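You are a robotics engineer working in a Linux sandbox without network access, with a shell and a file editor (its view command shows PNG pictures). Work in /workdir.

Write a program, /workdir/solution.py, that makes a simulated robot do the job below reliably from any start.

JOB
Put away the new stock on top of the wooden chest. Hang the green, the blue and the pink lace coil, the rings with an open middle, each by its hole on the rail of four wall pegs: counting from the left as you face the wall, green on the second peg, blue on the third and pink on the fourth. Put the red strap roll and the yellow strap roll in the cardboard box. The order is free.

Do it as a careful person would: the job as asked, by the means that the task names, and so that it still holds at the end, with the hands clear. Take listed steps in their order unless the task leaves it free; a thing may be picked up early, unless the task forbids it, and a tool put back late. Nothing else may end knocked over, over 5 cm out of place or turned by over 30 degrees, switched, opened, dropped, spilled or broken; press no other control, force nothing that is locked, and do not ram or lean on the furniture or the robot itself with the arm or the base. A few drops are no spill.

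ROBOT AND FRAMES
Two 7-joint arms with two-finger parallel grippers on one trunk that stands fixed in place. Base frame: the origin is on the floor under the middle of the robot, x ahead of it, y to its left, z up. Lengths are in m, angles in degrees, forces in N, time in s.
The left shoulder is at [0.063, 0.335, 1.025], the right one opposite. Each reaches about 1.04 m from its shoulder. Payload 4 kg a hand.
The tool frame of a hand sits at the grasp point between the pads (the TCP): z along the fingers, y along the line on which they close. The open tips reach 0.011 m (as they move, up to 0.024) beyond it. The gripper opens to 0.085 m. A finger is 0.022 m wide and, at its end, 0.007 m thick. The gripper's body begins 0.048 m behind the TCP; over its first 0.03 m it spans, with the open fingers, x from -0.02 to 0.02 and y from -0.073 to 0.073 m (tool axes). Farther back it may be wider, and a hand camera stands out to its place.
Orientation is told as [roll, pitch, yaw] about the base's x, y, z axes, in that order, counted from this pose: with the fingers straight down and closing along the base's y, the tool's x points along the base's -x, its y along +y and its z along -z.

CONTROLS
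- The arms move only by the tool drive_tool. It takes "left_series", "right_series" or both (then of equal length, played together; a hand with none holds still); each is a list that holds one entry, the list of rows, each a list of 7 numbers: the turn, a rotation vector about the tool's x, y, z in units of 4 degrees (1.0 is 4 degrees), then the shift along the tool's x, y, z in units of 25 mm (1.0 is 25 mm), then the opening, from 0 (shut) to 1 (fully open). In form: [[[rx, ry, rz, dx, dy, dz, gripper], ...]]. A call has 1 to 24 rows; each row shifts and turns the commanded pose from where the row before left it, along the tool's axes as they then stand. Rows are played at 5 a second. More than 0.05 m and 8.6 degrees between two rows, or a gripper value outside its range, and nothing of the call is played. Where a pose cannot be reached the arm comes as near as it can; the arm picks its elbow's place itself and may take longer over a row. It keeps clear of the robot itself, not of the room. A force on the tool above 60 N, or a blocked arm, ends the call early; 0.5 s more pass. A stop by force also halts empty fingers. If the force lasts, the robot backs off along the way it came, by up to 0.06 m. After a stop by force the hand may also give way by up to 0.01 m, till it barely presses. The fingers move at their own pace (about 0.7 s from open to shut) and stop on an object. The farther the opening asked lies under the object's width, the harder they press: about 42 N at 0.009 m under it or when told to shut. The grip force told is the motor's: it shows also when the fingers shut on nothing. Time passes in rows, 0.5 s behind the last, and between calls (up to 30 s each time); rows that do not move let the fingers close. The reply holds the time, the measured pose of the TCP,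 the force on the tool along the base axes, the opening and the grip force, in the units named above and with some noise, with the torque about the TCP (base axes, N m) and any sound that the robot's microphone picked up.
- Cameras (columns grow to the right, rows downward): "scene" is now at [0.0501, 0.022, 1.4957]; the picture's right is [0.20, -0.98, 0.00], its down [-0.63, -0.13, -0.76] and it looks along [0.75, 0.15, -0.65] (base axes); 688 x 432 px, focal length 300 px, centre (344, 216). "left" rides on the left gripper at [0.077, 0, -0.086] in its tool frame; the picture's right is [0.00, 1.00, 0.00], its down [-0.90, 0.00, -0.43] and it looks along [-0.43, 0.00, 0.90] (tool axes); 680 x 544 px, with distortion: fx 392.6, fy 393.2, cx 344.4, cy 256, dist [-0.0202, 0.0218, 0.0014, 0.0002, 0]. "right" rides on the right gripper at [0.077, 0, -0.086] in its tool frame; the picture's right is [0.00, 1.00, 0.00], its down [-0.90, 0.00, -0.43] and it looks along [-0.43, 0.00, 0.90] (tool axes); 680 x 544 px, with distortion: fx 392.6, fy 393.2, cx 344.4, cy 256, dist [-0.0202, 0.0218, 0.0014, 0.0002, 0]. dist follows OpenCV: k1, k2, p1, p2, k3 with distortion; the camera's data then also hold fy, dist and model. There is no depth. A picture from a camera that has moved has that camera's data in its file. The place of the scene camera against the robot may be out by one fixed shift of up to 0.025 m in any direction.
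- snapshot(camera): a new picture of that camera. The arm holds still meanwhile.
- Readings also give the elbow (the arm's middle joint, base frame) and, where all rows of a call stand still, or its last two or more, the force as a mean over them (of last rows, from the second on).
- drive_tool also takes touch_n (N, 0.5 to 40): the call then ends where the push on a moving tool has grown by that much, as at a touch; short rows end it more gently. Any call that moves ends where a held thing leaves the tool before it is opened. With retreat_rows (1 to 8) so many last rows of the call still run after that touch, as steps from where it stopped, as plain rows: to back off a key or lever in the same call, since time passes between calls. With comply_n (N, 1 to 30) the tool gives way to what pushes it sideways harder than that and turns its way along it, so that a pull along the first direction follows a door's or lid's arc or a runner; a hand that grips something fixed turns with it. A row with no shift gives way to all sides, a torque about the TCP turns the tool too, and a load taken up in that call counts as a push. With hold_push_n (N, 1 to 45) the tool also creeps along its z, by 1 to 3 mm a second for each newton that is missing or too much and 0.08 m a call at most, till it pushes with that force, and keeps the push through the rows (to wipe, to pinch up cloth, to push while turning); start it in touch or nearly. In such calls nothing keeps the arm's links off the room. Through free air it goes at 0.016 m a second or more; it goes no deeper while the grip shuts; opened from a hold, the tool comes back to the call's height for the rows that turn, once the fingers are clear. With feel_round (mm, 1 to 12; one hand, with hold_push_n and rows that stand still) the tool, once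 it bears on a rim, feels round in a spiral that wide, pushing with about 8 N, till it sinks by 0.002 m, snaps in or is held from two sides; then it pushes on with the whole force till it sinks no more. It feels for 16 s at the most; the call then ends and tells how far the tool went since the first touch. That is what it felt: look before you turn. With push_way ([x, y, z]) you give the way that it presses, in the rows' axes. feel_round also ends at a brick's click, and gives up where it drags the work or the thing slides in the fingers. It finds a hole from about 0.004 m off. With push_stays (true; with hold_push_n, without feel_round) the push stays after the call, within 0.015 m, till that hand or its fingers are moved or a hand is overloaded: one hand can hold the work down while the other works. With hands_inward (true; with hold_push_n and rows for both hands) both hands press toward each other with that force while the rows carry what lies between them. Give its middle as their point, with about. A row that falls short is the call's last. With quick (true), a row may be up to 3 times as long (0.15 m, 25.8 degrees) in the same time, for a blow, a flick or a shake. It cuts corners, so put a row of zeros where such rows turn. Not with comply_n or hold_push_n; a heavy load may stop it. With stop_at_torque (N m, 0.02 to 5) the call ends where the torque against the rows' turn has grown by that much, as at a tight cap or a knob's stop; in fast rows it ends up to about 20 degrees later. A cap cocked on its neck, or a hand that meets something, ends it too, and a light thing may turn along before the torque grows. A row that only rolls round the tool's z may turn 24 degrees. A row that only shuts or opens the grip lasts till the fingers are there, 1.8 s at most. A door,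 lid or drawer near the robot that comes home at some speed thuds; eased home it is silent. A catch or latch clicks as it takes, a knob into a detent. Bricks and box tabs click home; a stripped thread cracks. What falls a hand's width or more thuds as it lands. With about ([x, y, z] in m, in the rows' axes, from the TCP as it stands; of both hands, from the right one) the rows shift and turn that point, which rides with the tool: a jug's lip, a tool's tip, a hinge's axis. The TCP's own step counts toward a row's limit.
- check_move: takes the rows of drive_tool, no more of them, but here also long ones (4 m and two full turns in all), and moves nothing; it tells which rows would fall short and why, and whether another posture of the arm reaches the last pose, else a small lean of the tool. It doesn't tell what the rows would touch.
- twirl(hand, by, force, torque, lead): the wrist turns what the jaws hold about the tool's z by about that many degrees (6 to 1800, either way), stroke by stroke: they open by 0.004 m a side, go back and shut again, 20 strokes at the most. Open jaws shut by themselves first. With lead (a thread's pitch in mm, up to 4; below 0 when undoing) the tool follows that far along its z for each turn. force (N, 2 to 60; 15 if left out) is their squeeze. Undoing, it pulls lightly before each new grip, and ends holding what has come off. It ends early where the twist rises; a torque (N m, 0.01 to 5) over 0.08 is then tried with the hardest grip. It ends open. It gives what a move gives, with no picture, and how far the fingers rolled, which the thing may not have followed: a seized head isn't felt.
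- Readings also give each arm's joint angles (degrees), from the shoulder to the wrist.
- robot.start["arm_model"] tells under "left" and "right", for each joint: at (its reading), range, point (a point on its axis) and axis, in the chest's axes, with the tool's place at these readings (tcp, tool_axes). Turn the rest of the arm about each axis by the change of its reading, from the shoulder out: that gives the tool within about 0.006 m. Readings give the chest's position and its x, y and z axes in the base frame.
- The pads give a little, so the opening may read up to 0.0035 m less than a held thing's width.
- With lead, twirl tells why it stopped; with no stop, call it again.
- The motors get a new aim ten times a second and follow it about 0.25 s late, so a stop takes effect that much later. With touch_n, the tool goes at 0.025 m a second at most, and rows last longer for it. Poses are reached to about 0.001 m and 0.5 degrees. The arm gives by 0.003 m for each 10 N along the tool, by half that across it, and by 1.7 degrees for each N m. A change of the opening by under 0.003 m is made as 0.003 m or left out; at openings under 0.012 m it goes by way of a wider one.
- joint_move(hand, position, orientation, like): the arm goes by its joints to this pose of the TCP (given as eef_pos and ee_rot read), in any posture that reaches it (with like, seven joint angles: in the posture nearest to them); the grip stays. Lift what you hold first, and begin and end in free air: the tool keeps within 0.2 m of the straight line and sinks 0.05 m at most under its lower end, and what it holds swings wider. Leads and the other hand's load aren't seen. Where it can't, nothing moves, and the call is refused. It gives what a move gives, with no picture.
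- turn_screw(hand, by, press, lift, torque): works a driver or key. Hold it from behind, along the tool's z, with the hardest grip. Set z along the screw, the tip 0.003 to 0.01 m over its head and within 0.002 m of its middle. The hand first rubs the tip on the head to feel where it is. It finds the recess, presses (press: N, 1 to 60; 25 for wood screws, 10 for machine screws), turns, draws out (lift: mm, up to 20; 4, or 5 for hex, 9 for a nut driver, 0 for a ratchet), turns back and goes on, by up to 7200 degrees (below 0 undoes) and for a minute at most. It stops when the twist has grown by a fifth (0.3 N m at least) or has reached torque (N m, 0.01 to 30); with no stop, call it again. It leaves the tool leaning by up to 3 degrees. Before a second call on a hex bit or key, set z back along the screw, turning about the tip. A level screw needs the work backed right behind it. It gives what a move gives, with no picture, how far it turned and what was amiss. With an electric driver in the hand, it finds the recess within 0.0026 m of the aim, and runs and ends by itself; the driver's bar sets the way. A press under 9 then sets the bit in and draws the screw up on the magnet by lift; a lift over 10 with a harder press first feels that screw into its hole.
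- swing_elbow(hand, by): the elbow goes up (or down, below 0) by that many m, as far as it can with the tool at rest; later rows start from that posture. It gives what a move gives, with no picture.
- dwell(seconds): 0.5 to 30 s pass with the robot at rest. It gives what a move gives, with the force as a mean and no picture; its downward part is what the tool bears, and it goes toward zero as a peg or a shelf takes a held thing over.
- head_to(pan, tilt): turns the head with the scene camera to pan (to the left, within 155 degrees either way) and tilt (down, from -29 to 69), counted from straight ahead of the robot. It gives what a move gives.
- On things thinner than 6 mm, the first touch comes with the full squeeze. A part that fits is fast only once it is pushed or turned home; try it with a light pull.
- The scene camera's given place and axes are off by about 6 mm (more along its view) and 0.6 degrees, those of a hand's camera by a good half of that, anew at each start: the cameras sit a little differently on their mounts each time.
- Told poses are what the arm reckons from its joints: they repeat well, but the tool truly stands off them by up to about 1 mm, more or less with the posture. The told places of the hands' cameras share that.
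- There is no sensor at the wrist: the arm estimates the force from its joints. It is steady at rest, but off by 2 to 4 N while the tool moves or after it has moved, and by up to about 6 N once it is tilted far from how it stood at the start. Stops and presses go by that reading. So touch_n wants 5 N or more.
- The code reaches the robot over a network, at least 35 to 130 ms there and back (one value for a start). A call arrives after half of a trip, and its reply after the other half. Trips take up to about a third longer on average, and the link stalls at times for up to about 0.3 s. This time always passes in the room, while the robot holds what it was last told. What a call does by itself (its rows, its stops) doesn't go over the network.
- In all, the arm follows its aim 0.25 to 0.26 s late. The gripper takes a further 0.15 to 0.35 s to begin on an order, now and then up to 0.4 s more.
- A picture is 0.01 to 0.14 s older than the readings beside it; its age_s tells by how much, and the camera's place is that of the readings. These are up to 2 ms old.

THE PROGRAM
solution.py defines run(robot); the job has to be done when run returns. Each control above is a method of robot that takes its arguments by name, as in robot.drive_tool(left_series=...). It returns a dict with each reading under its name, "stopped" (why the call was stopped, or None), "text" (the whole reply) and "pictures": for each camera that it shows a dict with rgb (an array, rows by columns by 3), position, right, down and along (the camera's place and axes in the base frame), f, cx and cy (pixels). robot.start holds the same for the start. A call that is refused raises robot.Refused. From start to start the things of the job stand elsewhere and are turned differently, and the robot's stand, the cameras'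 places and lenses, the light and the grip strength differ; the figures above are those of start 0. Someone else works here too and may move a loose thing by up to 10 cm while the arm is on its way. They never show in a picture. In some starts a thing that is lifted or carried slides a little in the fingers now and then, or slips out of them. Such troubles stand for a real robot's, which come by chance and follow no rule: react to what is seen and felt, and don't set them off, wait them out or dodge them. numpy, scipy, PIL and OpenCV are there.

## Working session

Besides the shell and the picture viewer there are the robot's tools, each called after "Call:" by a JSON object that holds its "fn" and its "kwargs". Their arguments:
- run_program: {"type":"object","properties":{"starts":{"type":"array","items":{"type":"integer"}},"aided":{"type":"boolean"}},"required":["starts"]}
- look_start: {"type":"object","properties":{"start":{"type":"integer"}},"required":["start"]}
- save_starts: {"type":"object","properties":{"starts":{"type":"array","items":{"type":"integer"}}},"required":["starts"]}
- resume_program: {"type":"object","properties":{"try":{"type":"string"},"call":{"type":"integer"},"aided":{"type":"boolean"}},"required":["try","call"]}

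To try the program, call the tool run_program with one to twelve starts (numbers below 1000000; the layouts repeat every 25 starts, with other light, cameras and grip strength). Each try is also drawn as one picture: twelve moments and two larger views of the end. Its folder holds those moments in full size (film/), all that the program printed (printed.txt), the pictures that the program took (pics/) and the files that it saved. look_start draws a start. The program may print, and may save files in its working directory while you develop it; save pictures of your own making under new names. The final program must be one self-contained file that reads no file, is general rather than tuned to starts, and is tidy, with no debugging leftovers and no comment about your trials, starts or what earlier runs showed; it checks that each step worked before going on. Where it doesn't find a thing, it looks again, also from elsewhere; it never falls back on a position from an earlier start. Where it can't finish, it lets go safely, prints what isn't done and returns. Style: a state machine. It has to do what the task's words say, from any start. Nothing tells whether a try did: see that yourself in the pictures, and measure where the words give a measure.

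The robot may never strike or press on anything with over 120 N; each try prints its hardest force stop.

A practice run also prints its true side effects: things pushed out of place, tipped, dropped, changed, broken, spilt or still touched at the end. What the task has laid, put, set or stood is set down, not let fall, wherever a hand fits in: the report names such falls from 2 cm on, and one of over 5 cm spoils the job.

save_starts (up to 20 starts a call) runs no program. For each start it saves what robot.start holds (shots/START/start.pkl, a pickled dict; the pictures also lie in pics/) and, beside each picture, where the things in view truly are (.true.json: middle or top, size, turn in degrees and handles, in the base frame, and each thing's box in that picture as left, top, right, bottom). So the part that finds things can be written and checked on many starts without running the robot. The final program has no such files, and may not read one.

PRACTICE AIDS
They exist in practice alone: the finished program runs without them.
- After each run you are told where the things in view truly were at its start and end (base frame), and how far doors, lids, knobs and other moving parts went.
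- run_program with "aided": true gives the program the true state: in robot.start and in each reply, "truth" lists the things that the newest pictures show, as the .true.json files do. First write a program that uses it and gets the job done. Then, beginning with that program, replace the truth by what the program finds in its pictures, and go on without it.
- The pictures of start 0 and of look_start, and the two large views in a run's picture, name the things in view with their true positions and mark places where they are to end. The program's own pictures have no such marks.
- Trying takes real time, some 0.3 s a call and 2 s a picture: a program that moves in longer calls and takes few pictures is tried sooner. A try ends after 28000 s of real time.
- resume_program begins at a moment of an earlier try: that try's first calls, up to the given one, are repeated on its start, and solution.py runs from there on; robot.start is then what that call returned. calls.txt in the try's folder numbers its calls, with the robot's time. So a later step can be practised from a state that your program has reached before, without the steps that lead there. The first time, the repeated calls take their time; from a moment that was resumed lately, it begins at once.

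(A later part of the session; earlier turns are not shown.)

```bash
cd /workdir; cat dev/p1_vision.py
```

```text
# ------------------------------------------------------------------ pictures


def disc(size):
    return cv2.getStructuringElement(cv2.MORPH_ELLIPSE, (size, size))


def opened(mask, size):
    """The mask without its parts that are narrower than size pixels."""
    return cv2.morphologyEx(mask.astype(np.uint8), cv2.MORPH_OPEN, disc(size)) > 0


def grown(mask, size):
    return cv2.dilate(mask.astype(np.uint8), disc(size)) > 0


def components(mask, min_area):
    """The largest connected parts of a mask, in order of size."""
    count, index, stats, _ = cv2.connectedComponentsWithStats(mask.astype(np.uint8))
    order = sorted(range(1, count), key=lambda i: -stats[i, cv2.CC_STAT_AREA])
    return [index == i for i in order[:8] if stats[i, cv2.CC_STAT_AREA] >= min_area]


def pixels_of(mask):
    return np.argwhere(mask)[:, ::-1]


def hull_of(mask):
    return cv2.convexHull(pixels_of(mask).astype(np.int32)).reshape(-1, 2)


def log_colour(rgb):
    """Per pixel: the tint, which shade and exposure leave alone, and the log brightness."""
    log = cv2.GaussianBlur(np.log(rgb.astype(np.float32) + 4), (0, 0), 0.9)
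    return log[..., :2] - log[..., 1:], log.mean(axis=2)


def wood_tint(rgb):
    """The wood's tint in this camera, from a picture that shows the chest and the grey room."""
    tints = log_colour(rgb)[0].reshape(-1, 2)
    edges = np.linspace(-0.8, 0.8, 161)
    counts = cv2.GaussianBlur(np.histogram2d(*tints.T, bins=(edges, edges))[0], (0, 0), 2.5)
    to_grey = np.round(-100 * np.array(TINTS["grey"][1])).astype(int)
    paired = counts * np.roll(counts, to_grey, axis=(0, 1))
    wood = edges[list(np.unravel_index(paired.argmax(), paired.shape))]
    for _ in range(5):
        wood = np.median(tints[np.linalg.norm(tints - wood, axis=1) < 0.07], axis=0)
    return wood


def tint_distance(tints, pale, deep):
    """How far tints lie from the range between two others."""
    span = np.subtract(deep, pale)
    shares = np.clip((tints - pale) @ span / (span @ span), 0, 1)
    return np.linalg.norm(tints - pale - shares[..., None] * span, axis=-1)


@dataclass
class Blob:
    """A patch of one colour in a picture, with the part of its outline that nothing hides."""

    origin: np.ndarray
    ray: np.ndarray
    pixel: float  # the angle that one pixel spans (radians)
    outline: np.ndarray  # for the box, rays along it; else the normals of planes that touch it
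    whole: float  # that part's share
    area: int  # in pixels

    def grain(self, point):
        """How long a pixel is at a point."""
        return self.pixel * np.linalg.norm(point - self.origin)

    def pairs_with(self, other):
        """Whether the two are close views of one place, from different sides."""
        point = crossing([self.origin, other.origin], [self.ray, other.ray], 0.003)
        if point is None or np.linalg.norm(self.origin - other.origin) < 0.015:
            return False
        return max(self.grain(point), other.grain(point)) < 0.001

    def leeway(self, point):
        """How far the outline may be out at a point."""
        return 0.003 + 1.5 * self.grain(point)


class Camera:
    """The pinhole model of one picture; shift corrects the told place, along the camera's axes."""

    def __init__(self, picture, shift=(0.0, 0.0, 0.0)):
        told = np.column_stack([picture[key] for key in ("right", "down", "along")])
        self.axes = Rotation.from_matrix(told).as_matrix()
        self.origin = picture["position"] + self.axes @ shift
        self.focal = np.array([picture["f"], picture.get("fy", picture["f"])])
        self.centre = np.array([picture["cx"], picture["cy"]])
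        self.pixel = 1 / picture["f"]
        self.dist = np.array(picture.get("dist", np.zeros(5)), float)

    def flat(self, pixels):
        """Pixels as points on the plane one unit ahead of the lens."""
        bent = ((pixels - self.centre) / self.focal).reshape(-1, 1, 2)
        return cv2.undistortPoints(bent, np.eye(3), self.dist).reshape(-1, 2)

    def rays(self, pixels):
        flat = self.flat(pixels)
        return unit(np.column_stack([flat, np.ones(len(flat))]) @ self.axes.T)

    def pixels(self, local):
        """Pixels of points that are given in the camera's own frame."""
        x, y = local[..., 0] / local[..., 2], local[..., 1] / local[..., 2]
        k1, k2, p1, p2, k3 = self.dist
        r2 = x * x + y * y
        radial = 1 + r2 * (k1 + r2 * (k2 + r2 * k3))
        u = x * radial + 2 * p1 * x * y + p2 * (r2 + 2 * x * x)
        v = y * radial + 2 * p2 * x * y + p1 * (r2 + 2 * y * y)
        return np.stack([u, v], axis=-1) * self.focal + self.centre


def finger_shift(picture):
    """The error in a hand camera's told place, found from the edges of its open finger pads."""
    half, inner, tip = FINGER_HALF_WIDTH, MAX_GAP / 2, tip_reach(MAX_GAP)
    ends = np.array(  # each edge runs with its brighter side on the right
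        [
            [[0.010, inner + 0.006, tip - 0.0026], [0.010, inner + 0.001, tip - 0.0026]],
            [[0.004, inner, tip], [-0.004, inner, tip]],
            [[-half, inner, tip - 0.008], [-half, inner, tip - 0.034]],
            [[half, inner + 0.0013, tip - 0.034], [half, inner + 0.0013, tip - 0.008]],
            [[half, inner + 0.006, tip - 0.037], [half, inner + 0.002, tip - 0.037]],
        ]
    )
    ends = np.concatenate([ends, ends[:, ::-1] * [1, -1, 1]])
    local = (np.linspace(ends[:, 0], ends[:, 1], 8, axis=1) - CAMERA_IN_TOOL) @ CAMERA_AXES
    camera, brightness = Camera(picture), log_colour(picture["rgb"])[1]
    brighter = unit(np.diff(camera.pixels(local[:, [0, -1]]), axis=1))[..., ::-1] * [-1, 1]
    shift = np.zeros(3)
    for span, count, width in ((0.014, 21, 3.0), (0.002, 11, 1.5), (0.0004, 7, 1.5)):
        shifts = shift + grid(*[np.linspace(-span, span, count)] * 3)
        spots = camera.pixels(local - shifts[:, None, None])
        bright, dark = (
            map_coordinates(brightness, (spots + sign * width * brighter).T[::-1], order=1).T
            for sign in (1, -1)
        )
        shift = shifts[np.tanh(bright - dark).sum(axis=(1, 2)).argmax()]
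    return shift


class View(Camera):
    """A picture whose pixels are sorted by colour; arms are balls that may hide things."""

    def __init__(self, picture, shift, wood, arms):
        super().__init__(picture, shift)
        tints = log_colour(picture["rgb"])[0] - wood
        self.distance = {name: tint_distance(tints, *ends) for name, ends in TINTS.items()}
        self.nearest = np.min(list(self.distance.values()), axis=0)
        self.cores = {name: opened(self.has(name, 0.15), 3) for name in ROUND}
        self.arms = arms

    def has(self, name, within):
        return (self.distance[name] <= self.nearest) & (self.distance[name] < within)

    def hidden(self, rays, screens=NO_BALLS):
        """Which rays run into an arm, or into one of these further balls."""
        balls = np.concatenate([self.arms, screens])
        centres, radii = balls[:, :3] - self.origin, balls[:, 3]
        squares, along = np.sum(centres**2, axis=1), rays @ centres.T
        hit = (along > 0) & (squares - along**2 < (radii + 0.002) ** 2) & (squares > radii**2)
        return hit.any(axis=1)

    def covered(self, *names):
        """Where the frame, or a thing of another colour than these, may cut an outline short."""
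        covered = np.any([core for name, core in self.cores.items() if name not in names], axis=0)
        covered[[0, -1], :] = covered[:, [0, -1]] = True
        return grown(covered, 7)

    def blobs(self, name, screens=NO_BALLS):
        """The patches that may be a thing, largest first."""
        if name == "box":
            bare = grown(opened(self.has("wood", 0.12) | self.has("grey", 0.2), 3), 9)
            masks = components(opened(self.has(name, 0.12), 5), 150)
            return [self.straight_blob(mask, self.covered() | ~bare) for mask in masks]
        blobs = self.round_blobs([name], screens)
        if name == "red":  # in a sheen, much of it passes for pink
            blobs += self.round_blobs(["red", "pink"], screens)
        return blobs

    def round_blobs(self, names, screens):
        """The patches of these colours that have a fair share of the first."""
        vivid = np.min([self.distance[plain] for plain in ("wood", "grey", "box")], axis=0)
        half_way = np.minimum(cv2.dilate(vivid, disc(7)) / 2, 0.24)
        tinted = np.any([self.distance[name] < vivid for name in names], 0) & (vivid > half_way)
        core, covered = np.any([self.cores[name] for name in names], 0), self.covered(*names)
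        patches = components(grown(core, 7), 90)
        if names[0] in ROLLS and len(patches) > 1:  # seen edge-on, its tie cuts it in two
            if (grown(patches[0], 35) & patches[1]).any():
                patches.append(patches[0] | patches[1])
        masks = [patch & tinted for patch in patches]
        masks = [mask for mask in masks if 3 * self.cores[names[0]][mask].sum() > core[mask].sum()]
        return [self.round_blob(mask, covered, screens) for mask in masks]

    def straight_blob(self, mask, covered):
        border = cv2.polylines(np.zeros(mask.shape, np.uint8), [hull_of(mask)], True, 1)
        spots = pixels_of(border)[::3]
        rays = self.rays(spots)
        free = (grown(mask, 5) & ~covered)[spots[:, 1], spots[:, 0]] & ~self.hidden(rays)
        middle = unit(rays.mean(axis=0))
        return Blob(self.origin, middle, self.pixel, rays[free], free.mean(), mask.sum())

    def round_blob(self, mask, covered, screens):
        hull, ways = hull_of(mask), compass(48)[:, :2]
        extents = self.flat(hull) @ ways.T
        spots = hull[extents.argmax(axis=0)]
        rays = self.rays(spots)
        free = ~covered[spots[:, 1], spots[:, 0]] & ~self.hidden(rays, screens)
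        normals = unit(np.column_stack([ways, -extents.max(axis=0)]) @ self.axes.T)
        middle = unit(rays.mean(axis=0))
        return Blob(self.origin, middle, self.pixel, normals[free], free.mean(), mask.sum())

    def chest_back(self, top):
        """The middle of the rear edge of the chest's top, which lies at the wall."""
        chest = components(opened(self.has("wood", 0.12), 3), 2000)
        if not chest:
            raise Setback("the chest is not in view")
        columns = np.flatnonzero(chest[0].any(axis=0))
        edge = np.column_stack([columns, chest[0][:, columns].argmax(axis=0)])
        points = on_plane(self.origin, self.rays(edge), UP * top)
        return np.median(points[points[:, 0] > np.percentile(points[:, 0], 60) - 0.03], axis=0)

    def rail_mask(self, back):
        """The rail with its pegs: the wood on the wall above the chest's rear edge."""
        wooden = opened(self.distance["wood"] < self.distance["grey"], 3)
        points = on_plane(self.origin, self.rays(pixels_of(wooden)), back, AHEAD)
        _, left, height = (points - back).T
        wooden[wooden] = (height > 0.09) & (np.abs(left) < CHEST_WIDTH / 2 + 0.1)
        parts = components(wooden, 500)
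        if not parts:
            raise Setback("the rail is not in view")
        return parts[0]

    def rail_middle(self, top):
        back = self.chest_back(top)
        points = on_plane(self.origin, self.rays(pixels_of(self.rail_mask(back))), back, AHEAD)
        return np.percentile(points, (2, 98), axis=0).mean(axis=0)

    def true_origin(self, things):
        """Where the lens really is, going by things whose places are known."""
        centres, rays = [], []
        for thing in things:
            blobs = [] if thing.name == "box" else self.blobs(thing.name)
            if blobs:
                centres.append(thing.centre)
                rays.append(max(blobs, key=lambda blob: blob.ray @ (thing.centre - self.origin)).ray)
        origin = crossing(centres, rays, 0.008) if len(rays) > 2 else None
        if origin is None or np.linalg.norm(origin - self.origin) > 0.07:
            raise Setback("the head's picture doesn't match the hands'")
        return origin

    def peg_rays(self, back):
        """Rays to the tips of the pegs, in a view from above where they stand out of the rail."""
        rail = self.rail_mask(back)
        board = grown(opened(rail, 23), 5)
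        outside = cv2.distanceTransform((~board).astype(np.uint8), cv2.DIST_L2, 5)
        inside = cv2.distanceTransform(rail.astype(np.uint8), cv2.DIST_L2, 5)
        rays = []
        for peg in components(rail & ~board, 60):
            spots, lengths, radius = pixels_of(peg), outside[peg], inside[peg].max()
            if lengths.max() > 2 * radius and not (peg[:, [0, -1]].any() or peg[[0, -1]].any()):
                rays.append(self.rays(spots[lengths > lengths.max() - 1.6 * radius].mean(axis=0))[0])
        return [ray for ray in rays if not self.hidden(ray[None])[0]]


def top_height(views):
    """The height of the chest's top, from the things on it that several views show."""
    heights = []
    for name in ROUND:
        blobs = [blob for view in views for blob in view.blobs(name)[:1] if blob.whole > 0.8]
        centre = crossing([blob.origin for blob in blobs], [blob.ray for blob in blobs], 0.006)
        if centre is not None:
            heights.append(centre[2] - (RIDGE if name in PEG_OF else SHAPES[name][2]))
    for lowest in sorted(heights):
        alike = [height for height in heights if lowest <= height < lowest + 0.006]
        if len(alike) > 1:
            return np.mean(alike)
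    raise Setback("the things on the chest are not clearly seen")


# -------------------------------------------------------------------- things


@dataclass
class Thing:
    """A thing of known shape at a pose; its z axis points from its underside to its top."""

    name: str
    centre: np.ndarray
    axes: np.ndarray
    misfit: float = 0.0  # the mean gap between its outline and that in the picture
    doubt: float = 0.0  # how far its told place may be out
    blobs: tuple = ()  # those that it was fitted to, the newest first

    @property
    def half(self):
        return np.array(SHAPES[self.name])

    @property
    def lean(self):
        return np.degrees(np.arccos(min(1.0, abs(self.axes[2, 2]))))

    def local(self, points):
        return (points - self.centre) @ self.axes

    def in_tool(self, position, axes):
        return Thing(self.name, (self.centre - position) @ axes, axes.T @ self.axes)

    def in_base(self, position, axes):
        return Thing(self.name, position + axes @ self.centre, axes @ self.axes)

    def balls(self):
        """Balls (x, y, z, radius) along its rim."""
        if self.name == "box":
            ways = compass(160)
            rim, radius = (ways / np.abs(ways).max(axis=1, keepdims=True) + UP) * self.half, 0.006
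        else:
            rim, radius = compass(15) * (self.half - self.half[2]), self.half[2]
        return np.column_stack([self.centre + rim @ self.axes.T, np.full(len(rim), radius)])

    def extent(self, directions):
        """How far it reaches from its centre along unit directions."""
        length, width, height = self.half
        if self.name == "box":
            return np.abs(directions @ self.axes) @ self.half
        x, y, z = np.moveaxis(directions @ self.axes, -1, 0)[..., None]
        insets, levels = COIL_SIDE.T if self.name in PEG_OF else (0, np.array([0, 2 * height]))
        reach = np.hypot(x * (length - insets), y * (width - insets)) + z * (levels - height)
        return reach.max(axis=-1)

    def offset(self, other):
        """How far its outline lies from that of another pose of it."""
        ways = compass(24)
        shift = ways @ (self.centre - other.centre)
        return np.abs(shift + self.extent(ways) - other.extent(ways)).max()

    def overhang(self, blob):
        """How far it stands out beyond each part of a blob's outline."""
        if self.name != "box":
            return blob.outline @ (self.centre - blob.origin) + self.extent(blob.outline)
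        normals = unit(np.cross(blob.outline[:, None], self.axes.T))
        return (self.extent(normals) - np.abs(normals @ (self.centre - blob.origin))).min(axis=1)

    def explains(self, blob):
        """Whether it would show as this blob, but for the errors of the cameras."""
        return np.abs(self.overhang(blob)).mean() < blob.leeway(self.centre)

    def covers(self, blob):
        """Whether the blob is only a part of it."""
        return (self.overhang(blob) > -blob.leeway(self.centre)).all()

    def fitted(self, blob, shifts, turns, frame=np.eye(3), earlier=()):
        """The nearby pose that best matches a blob, and any earlier ones; None if none does.

        shifts and turns tell by how much it may move along and about the axes of frame.
        """
        pixel, blobs = blob.grain(self.centre), (blob, *earlier)
        if len(blob.outline) < 10 or blob.area * pixel**2 < 0.5 * np.prod(self.half[:2]):
            return None
        scale = np.array([*shifts, *np.radians(turns), 0.5])  # the last is the blur, in pixels

        def moved(x):
            shift, rotation = (x * scale)[:6].reshape(2, 3) @ frame.T
            axes = Rotation.from_rotvec(rotation).as_matrix() @ self.axes
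            return Thing(self.name, self.centre + shift, axes)

        def gaps(x):
            thing, blur = moved(x), 1 + x[6] * scale[6]
            return np.concatenate([thing.overhang(b) - blur * b.grain(thing.centre) for b in blobs])

        x = np.zeros(7)
        for noise in (0.03, 0.02, 0.01, 0.005, 0.003, 0.002, 0.0015, 0.0015, 0.0015):
            gap = gaps(x)
            slopes = np.column_stack([(gaps(x + 1e-3 * step) - gap) / 1e-3 for step in np.eye(7)])
            weighted = slopes.T / (noise**2 + gap**2)
            covariance = np.linalg.inv(weighted @ slopes + np.eye(7))
            x = x - covariance @ (weighted @ gap + x)
        strain = 0.0002 * np.maximum(np.abs(x) - 2, 0).sum()
        misfit = np.minimum(np.abs(gaps(x)), 0.006).mean() + strain
        if misfit > (0.0008 + pixel if self.name == "box" else MISFIT):
            return None
        spread = np.linalg.norm((np.sqrt(covariance.diagonal()) * scale)[:2])
        doubt = 4 * pixel / blob.whole + spread + 2 * misfit
        return replace(moved(x), misfit=misfit, doubt=doubt, blobs=blobs)


def lying(name, blob, floor, last):
    """Poses in which a thing that lies flat at the height floor would show as this blob."""
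    length, width, height = SHAPES[name]
    centre = on_plane(blob.origin, blob.ray, UP * (floor + height))
    yaws = [0] if length == width else range(0, 180, 45)
    flips = [0, 180] if name in PEG_OF else [0]
    guesses = [Thing(name, centre, turn("z", y) @ turn("x", flip)) for y, flip in grid(yaws, flips)]
    guesses += [last] if last and name == "box" else []
    return [pose for g in guesses if (pose := g.fitted(blob, (0.05, 0.05, 0.001), (0, 0, 40)))]


def propped(name, blob, floor, last):
    """Likewise for a thing that leans on something, lies on something or stands on edge."""
    centre = on_plane(blob.origin, blob.ray, UP * (floor + 0.03))
    poses = [(0, 0), (0, 180), *grid((0, 90, 180, 270), (35, 145)), *grid(range(0, 360, 60), [90])]
    guesses = [Thing(name, centre, turn("z", way) @ turn("y", lean)) for way, lean in poses]
    guesses += [last] if last else []
    trusted = last.blobs if last and last.misfit < 0.001 else ()
    earlier = [other for other in trusted if blob.pairs_with(other)][:2]
    fits = [g.fitted(blob, (0.05, 0.05, 0.01), (30, 30, 40), earlier=earlier) for g in guesses]
    return [pose for pose in fits if pose]
```

```bash
cd /workdir; cat dev/p2_room.py
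```

```text
# ------------------------------------------------------------------ the room


@dataclass
class Solid:
    """An obstacle: a block, or a cylinder about its z axis."""

    centre: np.ndarray
    axes: np.ndarray
    half: np.ndarray
    round: bool = False

    def distance(self, points):
        local = np.abs((points - self.centre) @ self.axes)
        if self.round:
            local[..., 0], local[..., 1] = np.hypot(local[..., 0], local[..., 1]), 0
        beyond = local - self.half
        return np.linalg.norm(np.maximum(beyond, 0), axis=-1) + np.minimum(beyond.max(axis=-1), 0)


def solids_of(thing):
    if thing.name != "box":
        return [Solid(thing.centre, thing.axes, thing.half, round=True)]
    walls = []
    for way, sign in itertools.product(np.eye(3)[:2], (1, -1)):
        middle = sign * way * (thing.half - CARDBOARD / 2)
        half = np.where(way, CARDBOARD / 2, thing.half)
        walls.append(Solid(thing.centre + thing.axes @ middle, thing.axes, half))
    return walls


class Room:
    """What is known of the chest, the wall, the pegs and the loose things."""

    def __init__(self, rail, top):
        self.rail = rail  # its middle, on the wall
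        self.top = top  # the height of the chest's top
        self.axes = np.eye(3)  # into the wall, to the left, up
        self.pegs = []  # their tips, from left to right
        self.things = {}

    @property
    def origin(self):
        """Where the chest's top meets the wall, under the rail's middle."""
        return np.append(self.rail[:2], self.top)

    @property
    def heading(self):
        return bearing(self.axes[:, 0])

    @property
    def peg_axes(self):
        """Axes whose z runs along a peg toward the wall and whose x points upward."""
        return hand_axes(self.heading, 90 - PEG_RISE)

    def local(self, points):
        return (points - self.origin) @ self.axes

    def point(self, local):
        return self.origin + np.asarray(local) @ self.axes.T

    def set_pegs(self, tips):
        self.pegs = tips + np.outer(tips[:, 2].mean() - tips[:, 2], UP)  # the rail is level
        self.axes = turn("z", bearing(tips[0] - tips[-1]) - 90)
        self.rail = np.mean(tips, axis=0) + PEG_REACH * self.axes[:, 0] - 0.005 * UP

    def set_top(self, height):
        for thing in self.things.values():
            thing.centre[2] += height - self.top
        self.top = height

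    def over_chest(self, point, margin):
        ahead, left, _ = self.local(point)
        return -CHEST_DEPTH - margin < ahead < margin and abs(left) < CHEST_WIDTH / 2 + margin

    def over_box(self, point):
        box = self.things.get("box")
        return bool(box and (np.abs(box.local(point)) < box.half)[:2].all())

    def floor_under(self, point):
        return self.top + CARDBOARD * self.over_box(point)

    def is_hung(self, name):
        return name in self.things and self.things[name].centre[2] > self.top + 0.15

    def is_threaded(self, coil):
        """Whether the coil's peg goes through its hole."""
        *aside, depth = (coil.centre - self.pegs[PEG_OF[coil.name]]) @ self.peg_axes
        squareness = abs(coil.axes[:, 2] @ self.peg_axes[:, 2])
        return np.hypot(*aside) < HOLE_RADIUS and depth > THREADED / 2 and squareness > 0.85

    def is_done(self, name):
        if name in PEG_OF or name not in self.things:
            return self.is_hung(name)
        centre = self.things[name].centre
        return self.over_box(centre) and centre[2] < self.top + 2 * SHAPES["box"][2] - 0.005

    def solids(self, but=None):
        solids = [s for name, thing in self.things.items() if name != but for s in solids_of(thing)]
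        for tip in self.pegs:
            half = np.array([PEG_RADIUS, PEG_RADIUS, PEG_REACH / 2])
            solids.append(Solid(tip + self.peg_axes[:, 2] * half[2], self.peg_axes, half, round=True))
        return solids + [Solid(self.rail, self.axes, np.array([0.022, CHEST_WIDTH / 2, 0.04]))]

    def clearance(self, balls, solids):
        """The least room around the balls of each pose; the top counts as a little lower."""
        centres, radii = balls[..., :3], balls[..., 3]
        ahead, left, height = np.moveaxis(self.local(centres), -1, 0)
        bounds = [-ahead, CHEST_WIDTH / 2 + ELBOW_ROOM - np.abs(left), height + 0.012]
        least = np.min(bounds + [solid.distance(centres) for solid in solids], axis=0)
        return (least - radii).min(axis=-1)

    def is_flat(self, thing):
        return thing.centre[2] < self.floor_under(thing.centre) + thing.half[2] + 0.005

    def oddness(self, thing):
        """A pose's misfit, and more if it is new, upside down, in something else or in the air."""
        last = self.things.get(thing.name)
        surprise = (min(thing.offset(last) / 0.03, 1) if last else 0) + (thing.axes[2, 2] < 0)
        room = self.clearance(thing.balls(), self.solids(but=thing.name))
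        unsound = -room if self.is_flat(thing) or thing.lean > 75 else abs(room)
        return thing.misfit + 0.0005 * surprise + 0.15 * np.clip(unsound - 0.004, 0, 0.015)

    def pose_of(self, name, blob):
        """Where a thing would be that shows as this blob: hung, flat or propped up."""
        if name in PEG_OF and len(self.pegs):
            middle = self.pegs[PEG_OF[name]] + self.peg_axes @ [-HOLE_RADIUS, 0, THREADED]
            if np.linalg.norm(np.cross(middle - blob.origin, blob.ray)) < 0.045:
                hung = Thing(name, middle, self.peg_axes @ turn("x", 180))
                return hung.fitted(blob, (0.01, 0.01, 0.02), (15, 15, 40), self.peg_axes)
        spot = on_plane(blob.origin, blob.ray, self.origin + 0.02 * UP)
        if blob.ray[2] > 0 or not self.over_chest(spot, margin=0.04):
            return None
        floor = self.top if name == "box" else self.floor_under(spot)
        guess = name, blob, floor, self.things.get(name)
        poses = [(self.oddness(pose), pose) for pose in lying(*guess)]
        handicap = 0.0005 + 0.25 * blob.grain(spot)
        if name != "box" and blob.whole > 0.5 and all(odd > handicap for odd, _ in poses):
            poses += [(self.oddness(pose) + handicap, pose) for pose in propped(*guess)]
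        return min(poses, key=lambda pair: pair[0])[1] if poses else None

    def locate(self, name, blobs):
        """The pose that best explains one of the blobs; it replaces a less certain one."""
        fits = [(pose, b) for b in blobs if b.whole > 0.3 and (pose := self.pose_of(name, b))]
        if not fits:
            return None
        new, blob = min(fits, key=lambda fit: fit[0].misfit * fit[0].doubt)
        old = self.things.get(name)
        if not (old and old.doubt < 0.7 * new.doubt and old.explains(blob)):
            self.things[name] = new
        return new

    def observe(self, view, held=None):
        """Bring the things' poses up to date from a view; returns the names of those it shows."""
        seen = {"box"} if self.locate("box", view.blobs("box")) else set()
        rim = self.things["box"].balls() if "box" in self.things else NO_BALLS
        known = [held] if held else []
        for name in (name for name in ROUND if not (held and held.name == name)):
            blobs = [b for b in view.blobs(name, rim) if not any(k.covers(b) for k in known)]
            if pose := self.locate(name, blobs):
                seen.add(name)
                known.append(pose)
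        return seen


# ------------------------------------------------------------------ the arms


class Link:
    """The robot's controls, and its newest readings."""

    def __init__(self, robot):
        self.robot = robot
        self.reading = dict(robot.start)

    def call(self, control, **arguments):
        """Use a control; returns whether it ended at the touch that was asked for."""
        try:
            reply = getattr(self.robot, control)(**arguments)
        except self.robot.Refused as refusal:
            raise Setback(f"{control} was refused: {refusal}") from refusal
        self.reading.update(reply)
        stopped = reply.get("stopped")
        if stopped and "as was asked" not in stopped:
            raise Setback(stopped)
        return bool(stopped)

    def picture(self, camera):
        self.call("snapshot", camera=camera)
        return self.reading["pictures"][camera]


class Arm:
    """One arm, with what its hand holds, as a thing in the tool frame."""

    def __init__(self, link, side):
        self.link, self.side, self.sign = link, side, SIDES[side]
        self.opening = MAX_GAP
        self.held = None

    def read(self, name):
        return np.array(self.link.reading[f"{self.side}_{name}"], float)

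    @property
    def gap(self):
        return float(self.read("finger_gap"))

    @property
    def joints(self):
        return self.read("joint angles")

    @property
    def pose(self):
        rotation = Rotation.from_euler("xyz", self.read("ee_rot"), degrees=True)
        return self.read("eef_pos"), rotation.as_matrix() @ AXES_AT_ZERO

    @property
    def load(self):
        """What the hand holds, in the base frame."""
        return self.held and self.held.in_base(*self.pose)

    @property
    def park_pose(self):
        return PARK * [1, self.sign, 1], hand_axes(0, 10)

    @property
    def is_twisted(self):
        """Whether the arm has left the kind of posture that the plans count on."""
        return not np.abs(self.joints - joints_for(self.side, *self.pose)).max() < 60

    def balls(self):
        return arm_balls(*self.pose, self.read("elbow"), self.gap)

    def solid(self):
        """The hand and wrist as an obstacle to the other arm."""
        position, axes = self.pose
        return Solid(position - 0.17 * axes[:, 2], axes, np.array([0.1, 0.1, 0.2]), round=True)

    def is_at(self, position, axes, within=0.008, degrees=4):
        here, now = self.pose
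        return np.linalg.norm(here - position) < within and angle_between(now, axes) < degrees

    def check_arrival(self, position, axes):
        if not self.is_at(position, axes):
            raise Setback(f"the {self.side} arm fell short")

    def play(self, rows, **options):
        options[f"{self.side}_series"] = [np.insert(rows, 6, self.opening / MAX_GAP, 1).tolist()]
        return self.link.call("drive_tool", **options)

    def grip(self, opening):
        self.opening = opening
        self.play(np.zeros((3, 6)))

    def open(self):
        self.grip(MAX_GAP)
        if self.gap < MAX_GAP - 0.002:
            self.grip(0)
            raise Setback("the fingers have no room to open")

    def follow(self, positions, axes, **options):
        """Take the tool through these poses; returns whether a touch ended the move."""
        here, now = self.pose
        before = np.insert(axes[:-1], 0, now, axis=0)
        shifts = np.einsum("ni,nij->nj", np.diff(positions, axis=0, prepend=[here]), before)
        rows = np.column_stack([turn_between(before, axes) / ROW_TURN, shifts / ROW_SHIFT])
        for first in range(0, len(rows), MAX_ROWS):
            if self.play(rows[first : first + MAX_ROWS], **options):
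                return True
        self.check_arrival(positions[-1], axes[-1])
        return False

    def slide(self, position, axes=None, step=0.02, **options):
        """Go straight to a pose; returns whether a touch ended the move."""
        here, now = self.pose
        rotation = turn_between(now, now if axes is None else axes)
        count = int(max(np.linalg.norm(position - here) / step, np.linalg.norm(rotation) / 6)) + 1
        shares = np.linspace(0, 1, count + 1)[1:, None]
        turns = Rotation.from_rotvec(shares * rotation, degrees=True).as_matrix()
        return self.follow(here + shares * (position - here), now @ turns, **options)

    def creep(self, position):
        """Go slowly toward a position; returns whether something stops the tool on the way.

        The force reading is rough, so a touch counts only when it recurs at the same place.
        """
        last = np.inf
        while self.slide(position, step=0.001, touch_n=GENTLE):
            left = np.linalg.norm(position - self.pose[0])
            if left > last - 0.0015:
                return True
            last = left
        return False

    def swing(self, posture):
        """Go to a posture with the tool on a straight line.

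        On the way the elbow drifts, so it is put back before it can stray out to the side.
        """
        positions, axes, _ = pose_for(self.side, straight_path(self.side, self.joints, posture, 21))
        step = np.linalg.norm(np.diff(positions, axis=0), axis=1).max()
        count = int(20 * max(step / 0.035, angle_between(axes[:-1], axes[1:]).max() / 7)) + 2
        path = straight_path(self.side, self.joints, posture, count)[1:]
        while len(path):
            positions, axes, elbows = pose_for(self.side, path)
            aside = self.sign * elbows_along(self.side, self.joints, positions, axes)[:, 1]
            strays = aside > np.maximum(self.sign * elbows[:, 1] + ELBOW_DRIFT, ELBOW_FREE)
            safe = max(np.argmax(np.append(strays, True)), 1)
            self.follow(positions[:safe], axes[:safe])
            if safe < len(path) or np.linalg.norm(self.read("elbow") - elbows[-1]) > 0.06:
                self.raise_elbow(path[safe - 1])
            path = path[safe:]

    def raise_elbow(self, posture):
        """With the tool at rest, get to this posture or at least near it."""
        try:
            self.move_joints(posture)
        except Setback:
            self.link.call("swing_elbow", hand=self.side, by=0.2)

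    def move_joints(self, posture):
        position, axes, _ = pose_for(self.side, posture)
        self.link.call(
            "joint_move",
            hand=self.side,
            position=position.tolist(),
            orientation=Rotation.from_matrix(axes @ AXES_AT_ZERO).as_euler("xyz", True).tolist(),
            like=posture.tolist(),
        )


# ------------------------------------------------------------------ planning


@dataclass
class Plan:
    """A tool pose at which to take or leave a thing; false if there is none."""

    cost: float = np.inf
    position: np.ndarray = None
    axes: np.ndarray = None
    arm: Arm = None
    direct: bool = True  # whether the thing can go to its goal in this grasp
    pull: np.ndarray = None  # how to slide the thing, if it is dragged instead

    def __bool__(self):
        return bool(self.cost < np.inf)

    @property
    def hover(self):
        return self.position + HOVER * UP, self.axes


def cheapest(costs, positions, axes):
    best = np.argmin(costs)
    return Plan(costs[best], positions[best], axes[best])


class Planner:
    """Chooses grasps, places and routes that the arms can reach and that are clear of the room."""

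    def __init__(self, room, arms):
        self.room, self.arms = room, arms

    def obstacles(self, arm, but):
        return self.room.solids(but) + [other.solid() for other in self.arms if other is not arm]

    def costs(self, arm, positions, axes, ways, but=None, held=None, gap=MAX_GAP):
        """How awkward it is to take each pose at each of the offsets; infinite if it can't be."""
        costs = np.zeros(len(positions))
        solids = self.obstacles(arm, but)
        least = np.full(len(positions), ROOMY)
        for offset in ways:
            live = np.flatnonzero(least > TIGHT)
            joints = joints_for(arm.side, positions[live] + offset, axes[live])
            reached = ~np.isnan(joints[:, 0])
            least[live[~reached]] = 0
            live, joints = live[reached], joints[reached]
            balls = arm_balls(*pose_for(arm.side, joints), gap, held)
            least[live] = np.minimum(least[live], self.room.clearance(balls, solids))
            strain = np.maximum(28 - joints[:, 3], 0) / 7 + (joints[:, 4] / 70) ** 2
            costs[live] = np.maximum(costs[live], strain + (joints[:, 6] / 150) ** 2)
        return np.where(least > TIGHT, costs + 8 * (1 - least / ROOMY) ** 2, np.inf)

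    def grasp(self, thing):
        """The best way to take a thing from above."""
        return min((self.grasp_by(arm, thing) for arm in self.arms), key=lambda plan: plan.cost)

    def grasp_by(self, arm, thing):
        """An arm's best grasp of a thing, counting what it then takes to put it away."""
        costs, positions, axes, tilts = self.holds(arm, thing)
        best = Plan()
        for tilt in TILTS:
            plan = cheapest(np.where(tilts == tilt, costs, np.inf), positions, axes)
            if plan.cost < best.cost:
                held = thing.in_tool(plan.position, plan.axes)
                onward = self.goal(arm, held).cost if thing.lean < 20 else np.inf
                plan.cost += min(onward, RELAY_COST)
                if plan.cost < best.cost:
                    best = replace(plan, arm=arm, direct=onward < RELAY_COST)
        return best

    def holds(self, arm, thing):
        """Costs, poses and tilts of grasps along a level line through a thing's centre.

        On a coil the pads reach down to the floor, to get past its ridge; on a roll they stay
        higher, for room in the box. The more they tilt, the nearer to their corners they pinch.
        """
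        headings, tilts = grid(range(-180, 180, 5), TILTS).T
        axes, slant, width = hand_axes(headings, tilts), np.radians(tilts), 2 * thing.half[1]
        height = max(thing.centre[2] - 0.008, self.room.floor_under(thing.centre) + RIDGE)
        pinch = np.append(thing.centre[:2], height + (0.004 if thing.name in ROLLS else 0))
        aside = 0.007 * np.minimum(tilts / 25, 1)
        from_tip = (RIDGE - (FINGER_HALF_WIDTH - aside) * np.sin(slant)) / np.cos(slant)
        in_tool = np.column_stack([-aside, 0 * aside, tip_reach(width) - from_tip])
        positions = pinch - np.einsum("nij,nj->ni", axes, in_tool)

        span = thing.extent(axes[..., 1]) + thing.extent(-axes[..., 1])
        fits = (np.abs(axes[..., 1] @ thing.axes[:, 2]) < 0.25) & (span < MAX_GAP - 0.005)
        costs = np.full(len(axes), np.inf)
        costs[fits] = self.costs(arm, positions[fits], axes[fits], DESCENT, thing.name)
        costs += (span - width) / 0.002 + tilts / (6 if thing.name in PEG_OF else 25)
        costs += np.linalg.norm(axes - arm.pose[1], axis=(1, 2)) / 3
        return costs + 3 * np.linalg.norm(thing.centre - arm.pose[0]), positions, axes, tilts

    def drag(self, thing):
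        """The best way to slide a hemmed-in thing into the open, with shut fingers on its middle."""
        room, name = self.room, thing.name
        if not room.is_flat(thing):
            return Plan()
        pulls = np.concatenate([length * compass(12) for length in (0.04, 0.08, 0.12)])
        shifts = np.insert(np.linspace(0 * pulls, pulls, 7), 3, 0, axis=-1)
        margins = room.clearance(thing.balls() + shifts[:, :, None], room.solids(but=name))
        pulls = pulls[margins.min(axis=0) > min(margins[0, 0], 0) - 0.002]

        headings, tilts = grid(range(-180, 180, 15), TILTS).T
        axes = hand_axes(headings, tilts)
        tips = np.outer(np.minimum(tilts / 25, 1), [-FINGER_HALF_WIDTH, 0, 0]) + tip_reach(0) * UP
        spot = thing.centre + thing.half[2] * (UP if name in ROLLS else -UP)
        positions = spot - np.einsum("nij,nj->ni", axes, tips)
        for pull in pulls[np.argsort(self.spot_costs(thing.centre + pulls, but=name))][:8]:
            ways = np.concatenate([DESCENT, [pull / 2], DESCENT + pull])
            plans = []
            for arm in self.arms:
                costs = self.costs(arm, positions, axes, ways, name, gap=0) + tilts / 10
                plans.append(replace(cheapest(costs, positions, axes), arm=arm, pull=pull))
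            if best := min(plans, key=lambda plan: plan.cost):
                return best
        return Plan()

    def goal(self, arm, held):
        return self.hanging(arm, held) if held.name in PEG_OF else self.boxing(arm, held)

    def hanging(self, arm, held):
        """The pose in which the held coil is threaded on its peg."""
        peg_axes = self.room.peg_axes
        middle = self.room.pegs[PEG_OF[held.name]] + THREADED * peg_axes[:, 2]
        turns, nods = grid((0, -8, 8), (0, -8, 8)).T
        axes = hand_axes(self.room.heading + turns, 90 - PEG_RISE + level_tilt(held) + nods)
        positions = middle - axes @ held.centre
        ways = np.outer((0, 0.5, 1), -STAND_OFF * peg_axes[:, 2])
        costs = self.costs(arm, positions, axes, ways, held.name)
        return cheapest(costs + (np.abs(turns) + np.abs(nods)) / 6, positions, axes)

    def settings(self, arm, held, floors, headings):
        """Costs and poses, by spot and heading, for setting the held thing down on these points."""
        axes = hand_axes(headings, np.clip(level_tilt(held), TILTS[0], TILTS[-1]))
        rest = held.extent(-UP @ axes[0]) * UP
        positions = (floors[:, None] + rest - axes @ held.centre).reshape(-1, 3)
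        axes = np.tile(axes, (len(floors), 1, 1))
        costs = self.costs(arm, positions, axes, DESCENT, held.name, held)
        costs += np.linalg.norm(axes - arm.pose[1], axis=(1, 2)) / 6
        return costs.reshape(len(floors), -1), positions, axes

    def boxing(self, arm, held):
        """The pose that sets the held roll down in the box and leaves room for the other one."""
        box = self.room.things.get("box")
        if not box:
            return Plan()
        spots = grid(np.linspace(-0.06, 0.06, 13), (-0.025, -0.012, 0, 0.012, 0.025), [0])
        floors = box.centre + spots @ box.axes.T + (CARDBOARD - box.half[2]) * UP
        headings = bearing(box.axes[:, 0]) + np.arange(0, 360, 15)
        costs, positions, axes = self.settings(arm, held, floors, headings)
        boxed = [self.room.things[n] for n in ROLLS if n != held.name and self.room.is_done(n)]
        if not boxed:
            apart = np.linalg.norm(spots[:, None] - spots, axis=2) > 2 * held.half[0] + ROOMY
            second = np.where(apart, costs.min(axis=1), np.inf).min(axis=1)
            costs = (costs + np.minimum(second, 8)[:, None]) / 2
        plan = cheapest(costs.ravel(), positions, axes)
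        if boxed and boxed[0].lean < 20 and not plan:
            on_top = boxed[0].centre + (boxed[0].half[2] + ROOMY) * UP
            costs, positions, axes = self.settings(arm, held, on_top[None], headings)
            plan = cheapest(costs.ravel() + 2 + level_tilt(held) / 5, positions - ROOMY * UP, axes)
        return plan

    def spot_costs(self, spots, but=None):
        """How far points are from the best place for either hand to work, and how hemmed in."""
        costs = 12 * np.hypot(self.room.local(spots)[:, 0] + 0.33, spots[:, 1] / 2)
        for solid in self.room.solids(but):
            costs += np.maximum(0.1 - solid.distance(spots), 0) * 80
        return costs + [0 if self.room.over_chest(spot, margin=-0.06) else np.inf for spot in spots]

    def free_spots(self):
        """The best points on the top, with their costs."""
        spots = self.room.point(grid(np.arange(-0.38, -0.19, 0.03), np.arange(-0.3, 0.31, 0.03), [0]))
        spots = spots[[not self.room.over_box(spot) for spot in spots]]
        costs = self.spot_costs(spots + 0.01 * UP)
        order = np.argsort(costs)[:40]
        return spots[order], costs[order]

    def probe(self, arm, spots, spot_costs):
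        """The pose in which shut fingers touch the top at one of these spots."""
        axes = np.array([hand_axes(self.room.heading, 0)] * len(spots))
        positions = spots + tip_reach(0) * UP
        return cheapest(self.costs(arm, positions, axes, DESCENT) + spot_costs, positions, axes)

    def relay(self, arm, held):
        """The pose that sets the held thing down on a free spot."""
        spots, spot_costs = self.free_spots()
        costs, positions, axes = self.settings(arm, held, spots, np.arange(-180, 180, 15))
        askew = np.abs((axes @ held.axes[:, 0]) @ self.room.axes[:, 1]) * (held.name in PEG_OF)
        return cheapest((costs + spot_costs[:, None]).ravel() + askew, positions, axes)

    def route(self, arm, position, axes):
        """Postures that lead to a pose, by way of points farther back or up where needed."""
        goal = joints_for(arm.side, position, axes)
        if np.isnan(goal).any():
            raise Setback(f"the {arm.side} arm can't reach there")
        solids = self.obstacles(arm, arm.held and arm.held.name)

        def clearance(path):
            balls = arm_balls(*pose_for(arm.side, path), arm.gap, arm.held)
            return self.room.clearance(balls, solids).min()

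        def detours(position, axes):
            postures = joints_for(arm.side, position + DETOURS, np.array([axes] * len(DETOURS)))
            return [[]] + [[posture] for posture in postures if not np.isnan(posture).any()]

        wanted = min(2 * ROOMY, clearance(np.array([arm.joints, goal])) - 0.004)
        routes = [a + b + [goal] for a in detours(*arm.pose) for b in detours(position, axes)]
        best, best_room = None, -np.inf
        for route in sorted(routes, key=len):
            legs = itertools.pairwise([arm.joints, *route])
            path = np.concatenate([straight_path(arm.side, *leg, 25) for leg in legs])
            room = clearance(path) if within_limits(path).all() else min(clearance(path), 0)
            if room > best_room + 0.002:
                best, best_room = route, room
            if best_room > wanted:
                break
        if best_room < min(0, wanted):
            raise Setback(f"there is no clear way for the {arm.side} arm")
        return best


def level_tilt(held):
    """The tilt of the hand at which the thing that it holds lies level."""
    axis = held.axes[:, 2] * np.sign(held.axes[2, 2])
    return np.degrees(np.arctan2(-axis[0], axis[2]))
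```

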